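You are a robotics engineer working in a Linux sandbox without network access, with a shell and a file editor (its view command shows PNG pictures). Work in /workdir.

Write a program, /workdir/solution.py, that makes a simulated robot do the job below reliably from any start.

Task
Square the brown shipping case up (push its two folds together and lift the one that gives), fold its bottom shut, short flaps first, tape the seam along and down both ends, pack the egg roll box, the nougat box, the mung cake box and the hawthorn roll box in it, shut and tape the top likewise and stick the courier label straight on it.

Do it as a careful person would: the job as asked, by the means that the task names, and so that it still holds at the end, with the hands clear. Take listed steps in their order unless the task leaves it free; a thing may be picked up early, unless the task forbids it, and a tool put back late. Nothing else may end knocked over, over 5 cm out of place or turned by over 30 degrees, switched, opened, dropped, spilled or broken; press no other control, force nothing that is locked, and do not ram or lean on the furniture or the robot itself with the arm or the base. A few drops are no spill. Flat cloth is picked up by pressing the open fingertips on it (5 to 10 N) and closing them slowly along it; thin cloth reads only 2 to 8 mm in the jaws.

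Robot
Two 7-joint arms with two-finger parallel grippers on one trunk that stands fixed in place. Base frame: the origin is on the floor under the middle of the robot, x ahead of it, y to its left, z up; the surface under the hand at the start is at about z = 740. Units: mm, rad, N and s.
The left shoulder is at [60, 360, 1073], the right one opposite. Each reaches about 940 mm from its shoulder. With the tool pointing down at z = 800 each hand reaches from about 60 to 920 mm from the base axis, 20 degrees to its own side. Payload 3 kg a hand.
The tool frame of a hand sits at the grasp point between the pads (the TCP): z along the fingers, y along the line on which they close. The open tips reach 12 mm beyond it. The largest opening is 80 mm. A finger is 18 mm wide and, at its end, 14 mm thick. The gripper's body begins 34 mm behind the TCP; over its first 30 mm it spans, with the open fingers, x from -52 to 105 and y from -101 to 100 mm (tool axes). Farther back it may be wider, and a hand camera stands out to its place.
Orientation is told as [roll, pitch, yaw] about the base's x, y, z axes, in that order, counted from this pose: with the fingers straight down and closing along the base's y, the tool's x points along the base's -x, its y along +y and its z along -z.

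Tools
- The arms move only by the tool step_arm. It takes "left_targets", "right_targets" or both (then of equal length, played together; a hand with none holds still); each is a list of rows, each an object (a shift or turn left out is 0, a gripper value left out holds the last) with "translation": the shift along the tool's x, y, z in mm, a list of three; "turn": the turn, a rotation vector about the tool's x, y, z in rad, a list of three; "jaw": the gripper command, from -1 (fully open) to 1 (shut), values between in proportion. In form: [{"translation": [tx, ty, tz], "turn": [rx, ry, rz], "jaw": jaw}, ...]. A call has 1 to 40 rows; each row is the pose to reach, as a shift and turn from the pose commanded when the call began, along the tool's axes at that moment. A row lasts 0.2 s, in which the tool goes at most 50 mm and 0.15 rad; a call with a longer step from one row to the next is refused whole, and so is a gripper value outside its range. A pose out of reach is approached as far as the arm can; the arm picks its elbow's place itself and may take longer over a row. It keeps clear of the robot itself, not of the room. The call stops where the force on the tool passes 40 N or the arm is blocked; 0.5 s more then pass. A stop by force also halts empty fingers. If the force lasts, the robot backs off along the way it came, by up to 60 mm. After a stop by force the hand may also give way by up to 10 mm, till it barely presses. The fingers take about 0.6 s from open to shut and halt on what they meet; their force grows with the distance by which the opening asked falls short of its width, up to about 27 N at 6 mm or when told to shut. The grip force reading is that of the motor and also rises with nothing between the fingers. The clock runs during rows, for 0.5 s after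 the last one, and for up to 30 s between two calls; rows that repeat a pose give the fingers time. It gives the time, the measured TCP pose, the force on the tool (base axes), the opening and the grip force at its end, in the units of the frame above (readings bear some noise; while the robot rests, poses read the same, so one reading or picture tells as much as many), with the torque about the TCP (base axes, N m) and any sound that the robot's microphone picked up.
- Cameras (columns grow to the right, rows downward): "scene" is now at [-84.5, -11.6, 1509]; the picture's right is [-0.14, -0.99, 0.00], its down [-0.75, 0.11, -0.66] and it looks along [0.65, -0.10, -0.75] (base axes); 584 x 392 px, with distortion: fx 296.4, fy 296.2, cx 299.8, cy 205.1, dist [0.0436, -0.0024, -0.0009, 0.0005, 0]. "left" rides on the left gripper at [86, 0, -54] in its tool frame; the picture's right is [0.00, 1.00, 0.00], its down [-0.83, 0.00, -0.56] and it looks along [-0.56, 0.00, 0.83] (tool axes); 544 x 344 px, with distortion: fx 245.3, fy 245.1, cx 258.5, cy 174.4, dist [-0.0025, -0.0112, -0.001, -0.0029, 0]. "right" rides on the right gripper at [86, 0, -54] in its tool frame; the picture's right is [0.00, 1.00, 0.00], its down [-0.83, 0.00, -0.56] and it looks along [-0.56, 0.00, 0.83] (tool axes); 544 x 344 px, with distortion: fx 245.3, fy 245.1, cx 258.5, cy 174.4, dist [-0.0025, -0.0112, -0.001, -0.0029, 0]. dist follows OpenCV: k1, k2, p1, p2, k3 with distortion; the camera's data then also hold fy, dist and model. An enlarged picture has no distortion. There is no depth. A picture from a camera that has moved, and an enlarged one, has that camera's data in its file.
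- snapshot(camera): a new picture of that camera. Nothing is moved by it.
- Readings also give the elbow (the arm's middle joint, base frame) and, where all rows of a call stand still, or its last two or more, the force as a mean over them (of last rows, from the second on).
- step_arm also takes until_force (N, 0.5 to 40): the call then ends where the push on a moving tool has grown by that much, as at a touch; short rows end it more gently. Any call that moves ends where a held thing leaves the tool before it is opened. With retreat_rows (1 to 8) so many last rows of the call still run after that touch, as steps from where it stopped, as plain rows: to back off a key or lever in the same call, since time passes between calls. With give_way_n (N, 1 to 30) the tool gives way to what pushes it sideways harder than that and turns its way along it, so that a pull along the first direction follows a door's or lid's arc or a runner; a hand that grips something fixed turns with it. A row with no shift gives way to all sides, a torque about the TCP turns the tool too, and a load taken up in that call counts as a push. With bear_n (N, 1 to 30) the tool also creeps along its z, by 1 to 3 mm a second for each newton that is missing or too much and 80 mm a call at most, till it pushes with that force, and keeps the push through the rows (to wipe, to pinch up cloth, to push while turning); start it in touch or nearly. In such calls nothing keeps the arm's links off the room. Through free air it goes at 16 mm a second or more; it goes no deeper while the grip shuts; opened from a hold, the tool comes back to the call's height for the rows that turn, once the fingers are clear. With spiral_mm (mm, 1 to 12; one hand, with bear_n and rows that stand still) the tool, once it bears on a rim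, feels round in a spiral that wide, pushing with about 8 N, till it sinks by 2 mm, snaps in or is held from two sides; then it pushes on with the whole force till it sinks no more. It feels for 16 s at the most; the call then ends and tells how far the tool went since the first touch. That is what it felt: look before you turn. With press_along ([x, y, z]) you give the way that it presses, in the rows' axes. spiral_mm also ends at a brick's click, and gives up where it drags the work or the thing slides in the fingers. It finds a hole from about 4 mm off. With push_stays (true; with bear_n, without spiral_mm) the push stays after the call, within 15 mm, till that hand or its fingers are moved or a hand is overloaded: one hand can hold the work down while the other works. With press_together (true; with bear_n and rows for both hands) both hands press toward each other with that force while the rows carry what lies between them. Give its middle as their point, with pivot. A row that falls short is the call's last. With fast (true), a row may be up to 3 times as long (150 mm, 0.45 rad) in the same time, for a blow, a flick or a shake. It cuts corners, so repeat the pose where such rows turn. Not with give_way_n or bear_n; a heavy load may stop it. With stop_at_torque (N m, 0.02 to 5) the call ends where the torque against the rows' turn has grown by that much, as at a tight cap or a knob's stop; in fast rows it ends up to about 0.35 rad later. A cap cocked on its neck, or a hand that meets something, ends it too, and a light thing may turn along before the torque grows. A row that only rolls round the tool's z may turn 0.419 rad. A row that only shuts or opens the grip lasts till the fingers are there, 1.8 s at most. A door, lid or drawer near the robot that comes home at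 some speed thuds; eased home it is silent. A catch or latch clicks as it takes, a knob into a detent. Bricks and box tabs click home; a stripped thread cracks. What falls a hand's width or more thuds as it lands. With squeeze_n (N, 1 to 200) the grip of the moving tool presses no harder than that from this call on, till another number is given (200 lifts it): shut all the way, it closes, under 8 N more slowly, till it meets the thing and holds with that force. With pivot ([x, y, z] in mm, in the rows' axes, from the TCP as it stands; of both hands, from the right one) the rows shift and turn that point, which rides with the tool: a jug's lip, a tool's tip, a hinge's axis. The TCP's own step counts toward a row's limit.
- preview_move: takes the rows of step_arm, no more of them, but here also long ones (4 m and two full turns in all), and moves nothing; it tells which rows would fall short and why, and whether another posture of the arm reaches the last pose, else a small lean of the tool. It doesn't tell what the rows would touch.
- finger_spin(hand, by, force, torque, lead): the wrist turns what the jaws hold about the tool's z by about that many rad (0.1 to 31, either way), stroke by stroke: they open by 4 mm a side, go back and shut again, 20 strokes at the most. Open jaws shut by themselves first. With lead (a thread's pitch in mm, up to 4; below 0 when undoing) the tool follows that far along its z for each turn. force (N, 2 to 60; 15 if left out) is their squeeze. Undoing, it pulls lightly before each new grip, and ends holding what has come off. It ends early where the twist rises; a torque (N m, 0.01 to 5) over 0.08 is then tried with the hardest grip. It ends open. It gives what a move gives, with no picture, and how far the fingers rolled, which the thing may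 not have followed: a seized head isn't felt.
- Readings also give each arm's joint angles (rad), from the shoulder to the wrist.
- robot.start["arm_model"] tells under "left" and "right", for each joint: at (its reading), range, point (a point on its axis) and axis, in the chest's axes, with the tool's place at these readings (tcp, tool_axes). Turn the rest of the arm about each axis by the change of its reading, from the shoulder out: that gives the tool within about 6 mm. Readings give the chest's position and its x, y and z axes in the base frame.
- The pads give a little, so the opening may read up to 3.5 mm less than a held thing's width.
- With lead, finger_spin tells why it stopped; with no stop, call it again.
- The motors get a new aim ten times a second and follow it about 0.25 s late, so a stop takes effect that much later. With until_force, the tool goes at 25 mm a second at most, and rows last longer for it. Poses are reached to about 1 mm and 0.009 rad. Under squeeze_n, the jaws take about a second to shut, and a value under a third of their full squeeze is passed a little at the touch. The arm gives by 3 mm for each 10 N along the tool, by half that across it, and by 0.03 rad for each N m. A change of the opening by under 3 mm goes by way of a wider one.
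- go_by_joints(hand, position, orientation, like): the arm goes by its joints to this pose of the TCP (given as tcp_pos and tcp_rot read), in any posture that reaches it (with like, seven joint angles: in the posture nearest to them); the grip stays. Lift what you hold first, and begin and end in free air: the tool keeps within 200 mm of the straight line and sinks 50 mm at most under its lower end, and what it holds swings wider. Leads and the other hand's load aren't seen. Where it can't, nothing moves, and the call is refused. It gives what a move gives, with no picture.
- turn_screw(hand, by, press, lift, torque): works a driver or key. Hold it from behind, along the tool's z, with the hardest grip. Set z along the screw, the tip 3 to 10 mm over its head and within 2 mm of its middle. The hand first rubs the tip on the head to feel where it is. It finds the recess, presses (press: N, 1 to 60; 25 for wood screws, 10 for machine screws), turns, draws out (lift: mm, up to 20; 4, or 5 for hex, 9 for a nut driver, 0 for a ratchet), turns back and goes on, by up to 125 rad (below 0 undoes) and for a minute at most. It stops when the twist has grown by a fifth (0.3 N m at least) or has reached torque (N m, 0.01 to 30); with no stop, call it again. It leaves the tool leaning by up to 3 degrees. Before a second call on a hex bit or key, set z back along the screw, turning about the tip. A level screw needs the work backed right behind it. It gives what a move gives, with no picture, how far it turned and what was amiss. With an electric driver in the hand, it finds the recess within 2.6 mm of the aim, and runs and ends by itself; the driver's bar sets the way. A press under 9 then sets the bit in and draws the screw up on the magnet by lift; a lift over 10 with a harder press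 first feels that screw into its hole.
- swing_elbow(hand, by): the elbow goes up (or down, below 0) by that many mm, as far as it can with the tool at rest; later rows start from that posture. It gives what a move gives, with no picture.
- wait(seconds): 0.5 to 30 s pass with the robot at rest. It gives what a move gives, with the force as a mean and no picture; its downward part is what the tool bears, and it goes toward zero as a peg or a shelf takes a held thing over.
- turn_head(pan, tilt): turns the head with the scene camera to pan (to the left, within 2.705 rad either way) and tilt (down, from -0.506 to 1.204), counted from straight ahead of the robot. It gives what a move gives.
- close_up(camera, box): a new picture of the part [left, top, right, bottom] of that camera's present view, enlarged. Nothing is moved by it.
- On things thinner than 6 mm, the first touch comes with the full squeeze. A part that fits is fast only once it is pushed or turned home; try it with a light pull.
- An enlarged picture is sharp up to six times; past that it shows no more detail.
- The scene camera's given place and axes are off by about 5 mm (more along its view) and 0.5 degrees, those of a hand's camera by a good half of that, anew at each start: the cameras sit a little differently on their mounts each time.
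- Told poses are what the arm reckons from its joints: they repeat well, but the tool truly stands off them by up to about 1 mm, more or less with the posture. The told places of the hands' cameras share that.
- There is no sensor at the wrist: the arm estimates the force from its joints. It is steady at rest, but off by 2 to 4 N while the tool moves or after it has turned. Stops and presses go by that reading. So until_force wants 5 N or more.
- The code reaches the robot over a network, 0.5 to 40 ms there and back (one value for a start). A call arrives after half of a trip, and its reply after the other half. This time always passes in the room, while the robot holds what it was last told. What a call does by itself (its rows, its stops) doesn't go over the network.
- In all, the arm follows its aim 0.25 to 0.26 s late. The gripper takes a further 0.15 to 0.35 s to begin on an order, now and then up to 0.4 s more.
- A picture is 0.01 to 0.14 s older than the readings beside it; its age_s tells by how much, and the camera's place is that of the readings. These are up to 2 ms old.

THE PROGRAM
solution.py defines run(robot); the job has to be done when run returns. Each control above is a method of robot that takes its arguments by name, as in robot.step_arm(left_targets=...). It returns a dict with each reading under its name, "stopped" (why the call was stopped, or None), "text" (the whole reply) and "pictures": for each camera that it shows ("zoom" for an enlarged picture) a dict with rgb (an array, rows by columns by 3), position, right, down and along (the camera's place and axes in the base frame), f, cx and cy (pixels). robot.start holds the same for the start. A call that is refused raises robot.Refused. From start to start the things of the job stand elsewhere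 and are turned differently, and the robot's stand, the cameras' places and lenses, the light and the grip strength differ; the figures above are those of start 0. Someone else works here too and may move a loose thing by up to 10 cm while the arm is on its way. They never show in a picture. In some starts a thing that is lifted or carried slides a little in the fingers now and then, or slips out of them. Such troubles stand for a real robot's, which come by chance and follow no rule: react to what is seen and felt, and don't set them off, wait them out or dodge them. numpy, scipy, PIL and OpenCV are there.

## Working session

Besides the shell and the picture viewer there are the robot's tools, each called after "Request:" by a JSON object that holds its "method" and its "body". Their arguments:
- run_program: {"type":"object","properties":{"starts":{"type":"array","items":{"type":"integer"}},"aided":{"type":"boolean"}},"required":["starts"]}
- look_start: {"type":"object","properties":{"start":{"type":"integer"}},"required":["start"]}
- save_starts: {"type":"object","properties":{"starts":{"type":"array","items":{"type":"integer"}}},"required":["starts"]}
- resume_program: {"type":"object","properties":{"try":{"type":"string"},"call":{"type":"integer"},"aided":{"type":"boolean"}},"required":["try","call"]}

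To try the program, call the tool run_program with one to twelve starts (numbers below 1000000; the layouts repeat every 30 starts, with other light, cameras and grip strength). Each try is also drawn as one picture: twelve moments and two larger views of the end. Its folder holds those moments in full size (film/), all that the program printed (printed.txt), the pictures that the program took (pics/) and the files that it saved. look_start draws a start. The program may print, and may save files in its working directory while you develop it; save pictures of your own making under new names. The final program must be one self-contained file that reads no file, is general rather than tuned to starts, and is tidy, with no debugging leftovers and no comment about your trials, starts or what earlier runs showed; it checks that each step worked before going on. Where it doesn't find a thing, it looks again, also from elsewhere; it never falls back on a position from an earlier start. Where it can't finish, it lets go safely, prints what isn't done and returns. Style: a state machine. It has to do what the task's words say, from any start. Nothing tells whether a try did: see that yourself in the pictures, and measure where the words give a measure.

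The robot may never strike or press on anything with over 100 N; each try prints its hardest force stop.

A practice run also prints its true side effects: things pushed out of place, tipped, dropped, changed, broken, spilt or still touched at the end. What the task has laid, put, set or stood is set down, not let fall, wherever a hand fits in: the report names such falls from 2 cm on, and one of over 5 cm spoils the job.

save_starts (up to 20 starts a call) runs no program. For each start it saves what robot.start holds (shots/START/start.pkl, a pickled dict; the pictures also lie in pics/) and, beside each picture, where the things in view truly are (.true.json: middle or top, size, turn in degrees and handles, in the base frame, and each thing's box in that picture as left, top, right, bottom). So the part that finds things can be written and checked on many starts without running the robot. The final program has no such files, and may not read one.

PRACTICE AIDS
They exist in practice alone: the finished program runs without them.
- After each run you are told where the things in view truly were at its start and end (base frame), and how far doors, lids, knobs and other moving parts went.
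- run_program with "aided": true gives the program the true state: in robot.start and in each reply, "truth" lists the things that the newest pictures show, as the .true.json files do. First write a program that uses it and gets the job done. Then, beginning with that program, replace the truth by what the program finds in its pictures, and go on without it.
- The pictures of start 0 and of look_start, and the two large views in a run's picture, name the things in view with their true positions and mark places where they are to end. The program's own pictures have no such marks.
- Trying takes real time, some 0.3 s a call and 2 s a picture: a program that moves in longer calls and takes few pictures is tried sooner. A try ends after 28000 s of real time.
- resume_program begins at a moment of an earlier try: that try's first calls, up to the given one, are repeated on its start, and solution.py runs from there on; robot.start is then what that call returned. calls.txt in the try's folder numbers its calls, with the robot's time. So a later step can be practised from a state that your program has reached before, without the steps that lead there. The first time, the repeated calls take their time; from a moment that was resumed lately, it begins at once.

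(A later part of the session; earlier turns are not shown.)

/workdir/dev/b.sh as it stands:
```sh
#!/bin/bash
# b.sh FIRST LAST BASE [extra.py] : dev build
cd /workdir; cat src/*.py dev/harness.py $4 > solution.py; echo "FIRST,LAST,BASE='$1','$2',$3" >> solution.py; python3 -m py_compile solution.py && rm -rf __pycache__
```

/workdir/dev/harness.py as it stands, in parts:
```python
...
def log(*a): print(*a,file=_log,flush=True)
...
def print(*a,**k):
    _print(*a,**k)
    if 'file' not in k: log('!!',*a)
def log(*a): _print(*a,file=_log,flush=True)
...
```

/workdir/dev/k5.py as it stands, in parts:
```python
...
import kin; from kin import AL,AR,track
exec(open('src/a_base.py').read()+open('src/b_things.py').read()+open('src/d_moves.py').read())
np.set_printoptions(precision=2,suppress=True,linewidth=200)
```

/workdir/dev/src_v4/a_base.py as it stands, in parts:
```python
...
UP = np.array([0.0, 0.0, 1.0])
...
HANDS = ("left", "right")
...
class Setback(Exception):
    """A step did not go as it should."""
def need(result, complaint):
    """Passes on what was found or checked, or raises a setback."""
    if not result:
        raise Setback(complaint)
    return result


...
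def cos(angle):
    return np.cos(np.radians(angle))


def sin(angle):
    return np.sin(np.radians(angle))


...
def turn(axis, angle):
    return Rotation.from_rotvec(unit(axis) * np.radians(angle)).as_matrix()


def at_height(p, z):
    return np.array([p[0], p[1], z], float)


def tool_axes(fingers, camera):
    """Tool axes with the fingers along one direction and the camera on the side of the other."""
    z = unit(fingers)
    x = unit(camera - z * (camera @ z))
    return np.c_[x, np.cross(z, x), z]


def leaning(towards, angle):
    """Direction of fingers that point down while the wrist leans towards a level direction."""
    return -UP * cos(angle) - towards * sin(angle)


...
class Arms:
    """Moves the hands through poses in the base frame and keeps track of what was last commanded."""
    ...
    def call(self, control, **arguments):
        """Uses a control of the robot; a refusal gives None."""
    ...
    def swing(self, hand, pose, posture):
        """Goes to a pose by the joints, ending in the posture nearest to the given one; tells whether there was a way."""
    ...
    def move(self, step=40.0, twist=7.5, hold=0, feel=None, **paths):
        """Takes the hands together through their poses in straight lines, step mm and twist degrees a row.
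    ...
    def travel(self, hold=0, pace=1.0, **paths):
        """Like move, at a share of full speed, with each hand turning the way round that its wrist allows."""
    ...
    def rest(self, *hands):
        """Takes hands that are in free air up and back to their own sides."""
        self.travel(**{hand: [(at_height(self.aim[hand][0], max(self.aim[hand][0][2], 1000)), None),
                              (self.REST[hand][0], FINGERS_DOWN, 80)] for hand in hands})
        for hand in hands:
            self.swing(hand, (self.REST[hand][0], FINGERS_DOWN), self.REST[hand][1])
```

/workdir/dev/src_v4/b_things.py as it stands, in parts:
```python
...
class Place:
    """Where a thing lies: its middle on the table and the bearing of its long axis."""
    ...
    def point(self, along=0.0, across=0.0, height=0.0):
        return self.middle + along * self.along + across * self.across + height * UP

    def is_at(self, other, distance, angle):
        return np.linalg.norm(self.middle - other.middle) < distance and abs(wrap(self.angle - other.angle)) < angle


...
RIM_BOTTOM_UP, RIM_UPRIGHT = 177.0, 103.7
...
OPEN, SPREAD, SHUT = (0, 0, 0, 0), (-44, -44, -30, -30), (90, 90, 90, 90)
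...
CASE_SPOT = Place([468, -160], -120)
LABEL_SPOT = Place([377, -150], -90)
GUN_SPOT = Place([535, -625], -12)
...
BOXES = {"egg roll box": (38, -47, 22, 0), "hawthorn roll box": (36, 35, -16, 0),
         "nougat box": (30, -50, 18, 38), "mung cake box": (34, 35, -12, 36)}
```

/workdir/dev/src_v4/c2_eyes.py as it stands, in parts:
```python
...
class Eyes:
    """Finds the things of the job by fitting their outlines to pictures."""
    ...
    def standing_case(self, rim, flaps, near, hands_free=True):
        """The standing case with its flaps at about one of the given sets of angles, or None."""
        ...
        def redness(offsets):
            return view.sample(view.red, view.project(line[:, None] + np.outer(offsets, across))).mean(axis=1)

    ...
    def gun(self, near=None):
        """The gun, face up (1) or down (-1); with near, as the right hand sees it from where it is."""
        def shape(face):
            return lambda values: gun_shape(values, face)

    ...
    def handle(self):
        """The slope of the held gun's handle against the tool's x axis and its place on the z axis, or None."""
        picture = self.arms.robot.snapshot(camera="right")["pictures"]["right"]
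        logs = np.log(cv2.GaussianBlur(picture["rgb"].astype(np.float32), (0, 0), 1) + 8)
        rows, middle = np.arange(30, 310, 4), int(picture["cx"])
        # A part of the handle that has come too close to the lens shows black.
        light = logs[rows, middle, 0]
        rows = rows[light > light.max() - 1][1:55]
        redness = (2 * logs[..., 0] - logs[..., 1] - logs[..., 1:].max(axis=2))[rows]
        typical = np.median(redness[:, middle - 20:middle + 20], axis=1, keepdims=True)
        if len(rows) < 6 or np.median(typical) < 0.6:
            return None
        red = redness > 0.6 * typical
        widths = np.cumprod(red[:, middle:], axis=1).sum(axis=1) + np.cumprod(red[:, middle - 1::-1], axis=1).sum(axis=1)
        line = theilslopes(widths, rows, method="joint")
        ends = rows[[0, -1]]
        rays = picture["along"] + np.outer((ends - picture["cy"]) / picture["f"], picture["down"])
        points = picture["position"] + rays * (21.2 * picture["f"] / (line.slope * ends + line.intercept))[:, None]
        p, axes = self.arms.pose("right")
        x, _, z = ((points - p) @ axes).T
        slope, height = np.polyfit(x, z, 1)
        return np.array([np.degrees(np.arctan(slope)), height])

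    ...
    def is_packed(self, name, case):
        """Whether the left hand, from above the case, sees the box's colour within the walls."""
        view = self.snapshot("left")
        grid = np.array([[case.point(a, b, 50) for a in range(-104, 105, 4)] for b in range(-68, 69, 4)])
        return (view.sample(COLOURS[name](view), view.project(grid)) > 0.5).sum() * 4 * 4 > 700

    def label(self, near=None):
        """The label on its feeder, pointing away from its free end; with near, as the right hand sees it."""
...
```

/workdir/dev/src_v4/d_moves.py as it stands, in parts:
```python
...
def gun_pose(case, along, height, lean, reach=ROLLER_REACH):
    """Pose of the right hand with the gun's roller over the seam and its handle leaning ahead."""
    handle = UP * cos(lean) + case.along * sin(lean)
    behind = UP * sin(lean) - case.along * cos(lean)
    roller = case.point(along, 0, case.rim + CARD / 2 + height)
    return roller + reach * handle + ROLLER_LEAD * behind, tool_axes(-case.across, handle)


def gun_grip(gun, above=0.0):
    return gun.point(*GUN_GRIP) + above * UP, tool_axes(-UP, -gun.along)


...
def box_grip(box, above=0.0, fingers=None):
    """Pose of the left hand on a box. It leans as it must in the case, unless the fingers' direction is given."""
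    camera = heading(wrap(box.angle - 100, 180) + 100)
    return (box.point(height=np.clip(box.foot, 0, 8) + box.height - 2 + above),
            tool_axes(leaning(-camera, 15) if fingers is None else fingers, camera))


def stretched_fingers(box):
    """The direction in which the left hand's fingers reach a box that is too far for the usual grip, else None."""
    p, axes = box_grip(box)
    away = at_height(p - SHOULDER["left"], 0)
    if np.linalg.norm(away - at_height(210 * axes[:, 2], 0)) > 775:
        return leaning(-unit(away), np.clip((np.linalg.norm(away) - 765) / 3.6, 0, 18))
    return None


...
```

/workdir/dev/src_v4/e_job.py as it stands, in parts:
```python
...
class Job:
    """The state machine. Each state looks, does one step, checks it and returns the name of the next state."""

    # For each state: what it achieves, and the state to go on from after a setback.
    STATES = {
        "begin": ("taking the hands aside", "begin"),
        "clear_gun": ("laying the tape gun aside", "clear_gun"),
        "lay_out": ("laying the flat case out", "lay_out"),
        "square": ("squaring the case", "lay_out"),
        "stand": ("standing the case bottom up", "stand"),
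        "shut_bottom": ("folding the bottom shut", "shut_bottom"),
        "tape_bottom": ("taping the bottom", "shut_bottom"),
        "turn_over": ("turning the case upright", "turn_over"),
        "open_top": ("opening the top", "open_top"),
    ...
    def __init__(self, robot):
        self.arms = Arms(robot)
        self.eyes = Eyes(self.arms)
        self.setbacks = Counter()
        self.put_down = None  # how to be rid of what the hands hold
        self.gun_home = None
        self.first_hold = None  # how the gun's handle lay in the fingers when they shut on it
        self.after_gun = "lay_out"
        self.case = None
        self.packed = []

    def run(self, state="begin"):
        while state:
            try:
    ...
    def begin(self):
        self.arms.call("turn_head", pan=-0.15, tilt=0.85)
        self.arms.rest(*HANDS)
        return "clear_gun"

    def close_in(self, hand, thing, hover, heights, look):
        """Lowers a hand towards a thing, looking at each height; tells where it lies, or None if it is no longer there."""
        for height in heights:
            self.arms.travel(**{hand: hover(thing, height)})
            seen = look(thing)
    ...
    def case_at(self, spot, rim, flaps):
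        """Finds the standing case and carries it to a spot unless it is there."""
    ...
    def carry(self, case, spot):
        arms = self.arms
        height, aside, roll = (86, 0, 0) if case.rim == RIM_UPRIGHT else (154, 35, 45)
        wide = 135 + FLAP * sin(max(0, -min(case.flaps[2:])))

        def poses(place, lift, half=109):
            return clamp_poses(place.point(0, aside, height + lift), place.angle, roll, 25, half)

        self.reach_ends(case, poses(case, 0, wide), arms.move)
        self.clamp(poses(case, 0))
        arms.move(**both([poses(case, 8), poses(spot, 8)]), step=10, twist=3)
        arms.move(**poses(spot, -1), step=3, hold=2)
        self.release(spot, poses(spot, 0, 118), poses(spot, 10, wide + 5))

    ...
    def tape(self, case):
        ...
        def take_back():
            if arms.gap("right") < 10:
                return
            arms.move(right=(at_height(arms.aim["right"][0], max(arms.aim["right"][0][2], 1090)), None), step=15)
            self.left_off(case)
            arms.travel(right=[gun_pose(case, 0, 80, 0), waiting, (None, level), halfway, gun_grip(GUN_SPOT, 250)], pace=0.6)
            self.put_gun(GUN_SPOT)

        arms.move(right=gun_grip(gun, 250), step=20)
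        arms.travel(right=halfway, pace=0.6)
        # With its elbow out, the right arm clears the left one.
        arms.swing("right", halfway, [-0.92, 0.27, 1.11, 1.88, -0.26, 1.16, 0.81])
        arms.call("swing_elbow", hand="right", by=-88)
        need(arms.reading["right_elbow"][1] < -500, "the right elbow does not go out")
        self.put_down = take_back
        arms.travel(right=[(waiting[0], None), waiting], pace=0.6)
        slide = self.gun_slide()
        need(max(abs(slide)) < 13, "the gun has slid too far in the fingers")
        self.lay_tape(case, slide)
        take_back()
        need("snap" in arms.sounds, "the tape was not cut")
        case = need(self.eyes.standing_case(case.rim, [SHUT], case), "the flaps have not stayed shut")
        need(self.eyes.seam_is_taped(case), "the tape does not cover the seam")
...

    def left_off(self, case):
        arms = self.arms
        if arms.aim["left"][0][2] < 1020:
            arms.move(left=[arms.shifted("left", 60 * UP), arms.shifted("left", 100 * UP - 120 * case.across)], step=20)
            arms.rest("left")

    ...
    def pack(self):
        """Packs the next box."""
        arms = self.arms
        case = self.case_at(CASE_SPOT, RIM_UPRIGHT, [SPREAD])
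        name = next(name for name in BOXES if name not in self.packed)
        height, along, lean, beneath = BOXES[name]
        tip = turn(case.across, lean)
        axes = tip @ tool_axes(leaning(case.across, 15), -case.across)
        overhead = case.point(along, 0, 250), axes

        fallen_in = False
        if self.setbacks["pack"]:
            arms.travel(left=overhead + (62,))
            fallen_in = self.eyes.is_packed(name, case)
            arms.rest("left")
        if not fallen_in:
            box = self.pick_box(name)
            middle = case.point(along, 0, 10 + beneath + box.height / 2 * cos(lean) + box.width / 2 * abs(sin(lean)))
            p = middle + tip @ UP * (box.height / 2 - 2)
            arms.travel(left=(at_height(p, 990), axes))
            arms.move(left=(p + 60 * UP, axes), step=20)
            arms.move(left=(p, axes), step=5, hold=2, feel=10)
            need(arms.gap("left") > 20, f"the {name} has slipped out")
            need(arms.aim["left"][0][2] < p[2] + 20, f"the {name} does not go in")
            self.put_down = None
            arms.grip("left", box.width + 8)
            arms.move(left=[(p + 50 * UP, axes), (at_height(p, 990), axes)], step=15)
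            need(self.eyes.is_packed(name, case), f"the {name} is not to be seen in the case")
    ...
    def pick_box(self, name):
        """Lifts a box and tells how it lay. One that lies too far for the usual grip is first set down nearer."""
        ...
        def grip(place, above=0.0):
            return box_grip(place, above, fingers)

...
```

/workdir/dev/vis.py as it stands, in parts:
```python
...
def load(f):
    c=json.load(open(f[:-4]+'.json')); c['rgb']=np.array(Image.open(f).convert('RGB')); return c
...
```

```bash
cd /workdir; python3 - <<'E'
import re
def sub(f,a,b):
    s=open('src/'+f).read(); assert s.count(a)==1,(f,a,s.count(a)); open('src/'+f,'w').write(s.replace(a,b))
sub('c2_eyes.py','''        logs = np.log(cv2.GaussianBlur(picture["rgb"].astype(np.float32), (0, 0), 1) + 8)
        rows, middle''','''        rgb = cv2.GaussianBlur(picture["rgb"].astype(np.float32), (0, 0), 1)
        logs = np.log(rgb + 8)
        rows, middle''')
sub('c2_eyes.py','''        red = redness > 0.6 * typical
        widths = np.cumprod(red[:, middle:], axis=1).sum(axis=1) + np.cumprod(red[:, middle - 1::-1], axis=1).sum(axis=1)
''','''        widths = 0
        for half in (np.s_[:, middle:], np.s_[:, middle - 1::-1]):
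            # Each edge lies where red falls most steeply against green, near the end of the red run.
            run = np.cumprod(redness[half] > 0.6 * typical, axis=1).sum(axis=1, keepdims=True)
            fall = np.maximum(-np.diff((rgb[rows, :, 0] - rgb[rows, :, 1])[half]), 0)
            columns = np.arange(fall.shape[1]) + 1
            weights = (fall * (np.abs(columns - 1 - run) <= 5)) ** 4 + 1e-9
            widths = widths + weights @ columns / weights.sum(axis=1)
''')
sub('b_things.py','''LABEL_SPOT =''','''ROOMY_SPOT = Place([435, -228], -120)
LABEL_SPOT =''')
sub('d_moves.py','''def stretched_fingers(box):''','''def clear_of_feeder(pose, label):
    """Tilts a grip so as to raise that end of the gripper's body which is over the label's feeder, if one is."""
    p, axes = pose
    for side in (-1, 1) if label else ():
        end = p + side * 100 * axes[:, 1] - label.point(38)
        if max(abs(end @ label.along), abs(end @ label.across)) < 85:
            return p, axes @ turn([1, 0, 0], -8 * side)
    return pose


def box_in_case(case, name, width=48.0, height=38.0):
    """Pose of the left hand with a box just above its place in the case."""
    _, along, lean, beneath = BOXES[name]
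    tip = turn(case.across, lean)
    middle = case.point(along, 0, 10 + beneath + height / 2 * cos(lean) + width / 2 * abs(sin(lean)))
    return middle + tip @ UP * (height / 2 - 2), tip @ tool_axes(leaning(case.across, 15), -case.across)


def stretched_fingers(box):''')
sub('e_job.py','''        "begin": ("taking the hands aside", "begin"),''','''        "begin": ("looking the table over", "begin"),''')
sub('e_job.py','''        self.case = None
        self.packed = []
''','''        self.case = None
        self.unused_label = None
        self.pack_spot = CASE_SPOT
        self.packed = []
''')
sub('e_job.py','''        self.arms.rest(*HANDS)
        return "clear_gun"
''','''        self.arms.rest(*HANDS)
        self.unused_label = self.eyes.label()
        for box in filter(None, map(self.eyes.box, BOXES)):
            if (CASE_SPOT.middle - box.middle) @ CASE_SPOT.along < 255:
                self.pack_spot = ROOMY_SPOT  # or the hand would meet a spread flap as it takes this box
        return "clear_gun"
''')
sub('e_job.py','(154, 35, 45)','(140, 12, 18)')
sub('e_job.py','''            arms.move(right=(at_height(arms.aim["right"][0], max(arms.aim["right"][0][2], 1090)), None), step=15)
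            self.left_off(case)
            arms.travel(right=[gun_pose(case, 0, 80, 0), waiting, (None, level), halfway, gun_grip(GUN_SPOT, 250)], pace=0.6)
''','''            p = arms.aim["right"][0]
            way = [gun_pose(case, 0, 80, 0), waiting] if (p - case.middle) @ case.along > -130 else [waiting]
            arms.move(right=(at_height(p, max(p[2], way[0][0][2])), None), step=15)
            self.left_off(case)
            arms.travel(right=way + [(None, level), halfway, gun_grip(GUN_SPOT, 250)], pace=0.6)
''')
sub('e_job.py','''        # With its elbow out, the right arm clears the left one.
        arms.swing("right", halfway, [-0.92, 0.27, 1.11, 1.88, -0.26, 1.16, 0.81])
        arms.call("swing_elbow", hand="right", by=-88)
        need(arms.reading["right_elbow"][1] < -500, "the right elbow does not go out")
''','''        self.ease_elbow_out(halfway)
''')
sub('e_job.py','''    def left_off(self, case):''','''    def ease_elbow_out(self, pose):
        """Swings the right elbow out, so that it clears the left arm, without shaking the gun."""
        arms = self.arms
        for posture in ([-0.92, 0.27, 1.11, 1.88, -0.26, 1.16, 0.8], [-1.12, 0.53, 1.43, 1.85, -0.56, 1.26, 1.0],
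                        [-1.14, 0.87, 1.63, 1.82, -0.88, 1.45, 1.18]):
            arms.swing("right", pose, posture)
            arms.call("swing_elbow", hand="right", by=1280 - arms.reading["right_elbow"][2])
            if arms.reading["right_elbow"][1] < -520:
                return
        raise Setback("the right elbow does not go out")

    def left_off(self, case):''')
s=open('src/e_job.py').read()
a=s.index('        case = self.case_at(CASE_SPOT, RIM_UPRIGHT, [SPREAD])\n        name'); b=s.index('            arms.travel(left=(at_height(p, 990), axes))')
s=s[:a]+'''        case = self.case_at(self.pack_spot, RIM_UPRIGHT, [SPREAD])
        name = next(name for name in BOXES if name not in self.packed)
        fallen_in = False
        if self.setbacks["pack"]:
            p, axes = box_in_case(case, name)
            arms.travel(left=(at_height(p, 990), axes, 62))
            fallen_in = self.eyes.is_packed(name, case)
            arms.rest("left")
        if not fallen_in:
            box = self.pick_box(name)
            case = self.eyes.standing_case(RIM_UPRIGHT, [case.flaps], case, hands_free=False) or case
            need(case.is_at(self.pack_spot, 25, 10), "the case has moved")
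            p, axes = box_in_case(case, name, box.width, box.height)
'''+s[b:]
open('src/e_job.py','w').write(s)
sub('e_job.py','''            return box_grip(place, above, fingers)''','''            return clear_of_feeder(box_grip(place, above, fingers), self.unused_label)''')
E
sed -n '/def pack/,/def pick_box/p' src/e_job.py
cat > dev/h3.py <<'E'
import sys,glob,pickle,types
sys.path.insert(0,'/workdir/dev')
for f in ('a_base','b_things','c1_pictures','c2_eyes'): exec(open(f'/workdir/src/{f}.py').read())
for f in sorted(glob.glob('/workdir/runs/075_start18/d1[78]*handle*.pkl')):
    D=pickle.load(open(f,'rb'))
    rb=types.SimpleNamespace(start=D['reading'],snapshot=lambda camera:{'pictures':{camera:D['pic']}})
    print(f[-24:],Eyes(Arms(rb)).handle())
E
python3 dev/h3.py
```

```text
    def pack(self):
        """Packs the next box."""
        arms = self.arms
        case = self.case_at(self.pack_spot, RIM_UPRIGHT, [SPREAD])
        name = next(name for name in BOXES if name not in self.packed)
        fallen_in = False
        if self.setbacks["pack"]:
            p, axes = box_in_case(case, name)
            arms.travel(left=(at_height(p, 990), axes, 62))
            fallen_in = self.eyes.is_packed(name, case)
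            arms.rest("left")
        if not fallen_in:
            box = self.pick_box(name)
            case = self.eyes.standing_case(RIM_UPRIGHT, [case.flaps], case, hands_free=False) or case
            need(case.is_at(self.pack_spot, 25, 10), "the case has moved")
            p, axes = box_in_case(case, name, box.width, box.height)
            arms.travel(left=(at_height(p, 990), axes))
            arms.move(left=(p + 60 * UP, axes), step=20)
            arms.move(left=(p, axes), step=5, hold=2, feel=10)
            need(arms.gap("left") > 20, f"the {name} has slipped out")
            need(arms.aim["left"][0][2] < p[2] + 20, f"the {name} does not go in")
            self.put_down = None
            arms.grip("left", box.width + 8)
            arms.move(left=[(p + 50 * UP, axes), (at_height(p, 990), axes)], step=15)
            need(self.eyes.is_packed(name, case), f"the {name} is not to be seen in the case")
            arms.rest("left")
        self.packed.append(name)
        return "pack" if len(self.packed) < len(BOXES) else "shut_top"

    def pick_box(self, name):
18/d178_handle_right.pkl [ -0.11950812 -11.83154191]
18/d180_handle_right.pkl [ -0.21238459 -11.44572199]
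18/d186_handle_right.pkl [  0.20162896 -12.16910631]
```

```bash
cd /workdir; cp -r src dev/src_v5; dev/b.sh begin none 0
```

```text
(no output)
```

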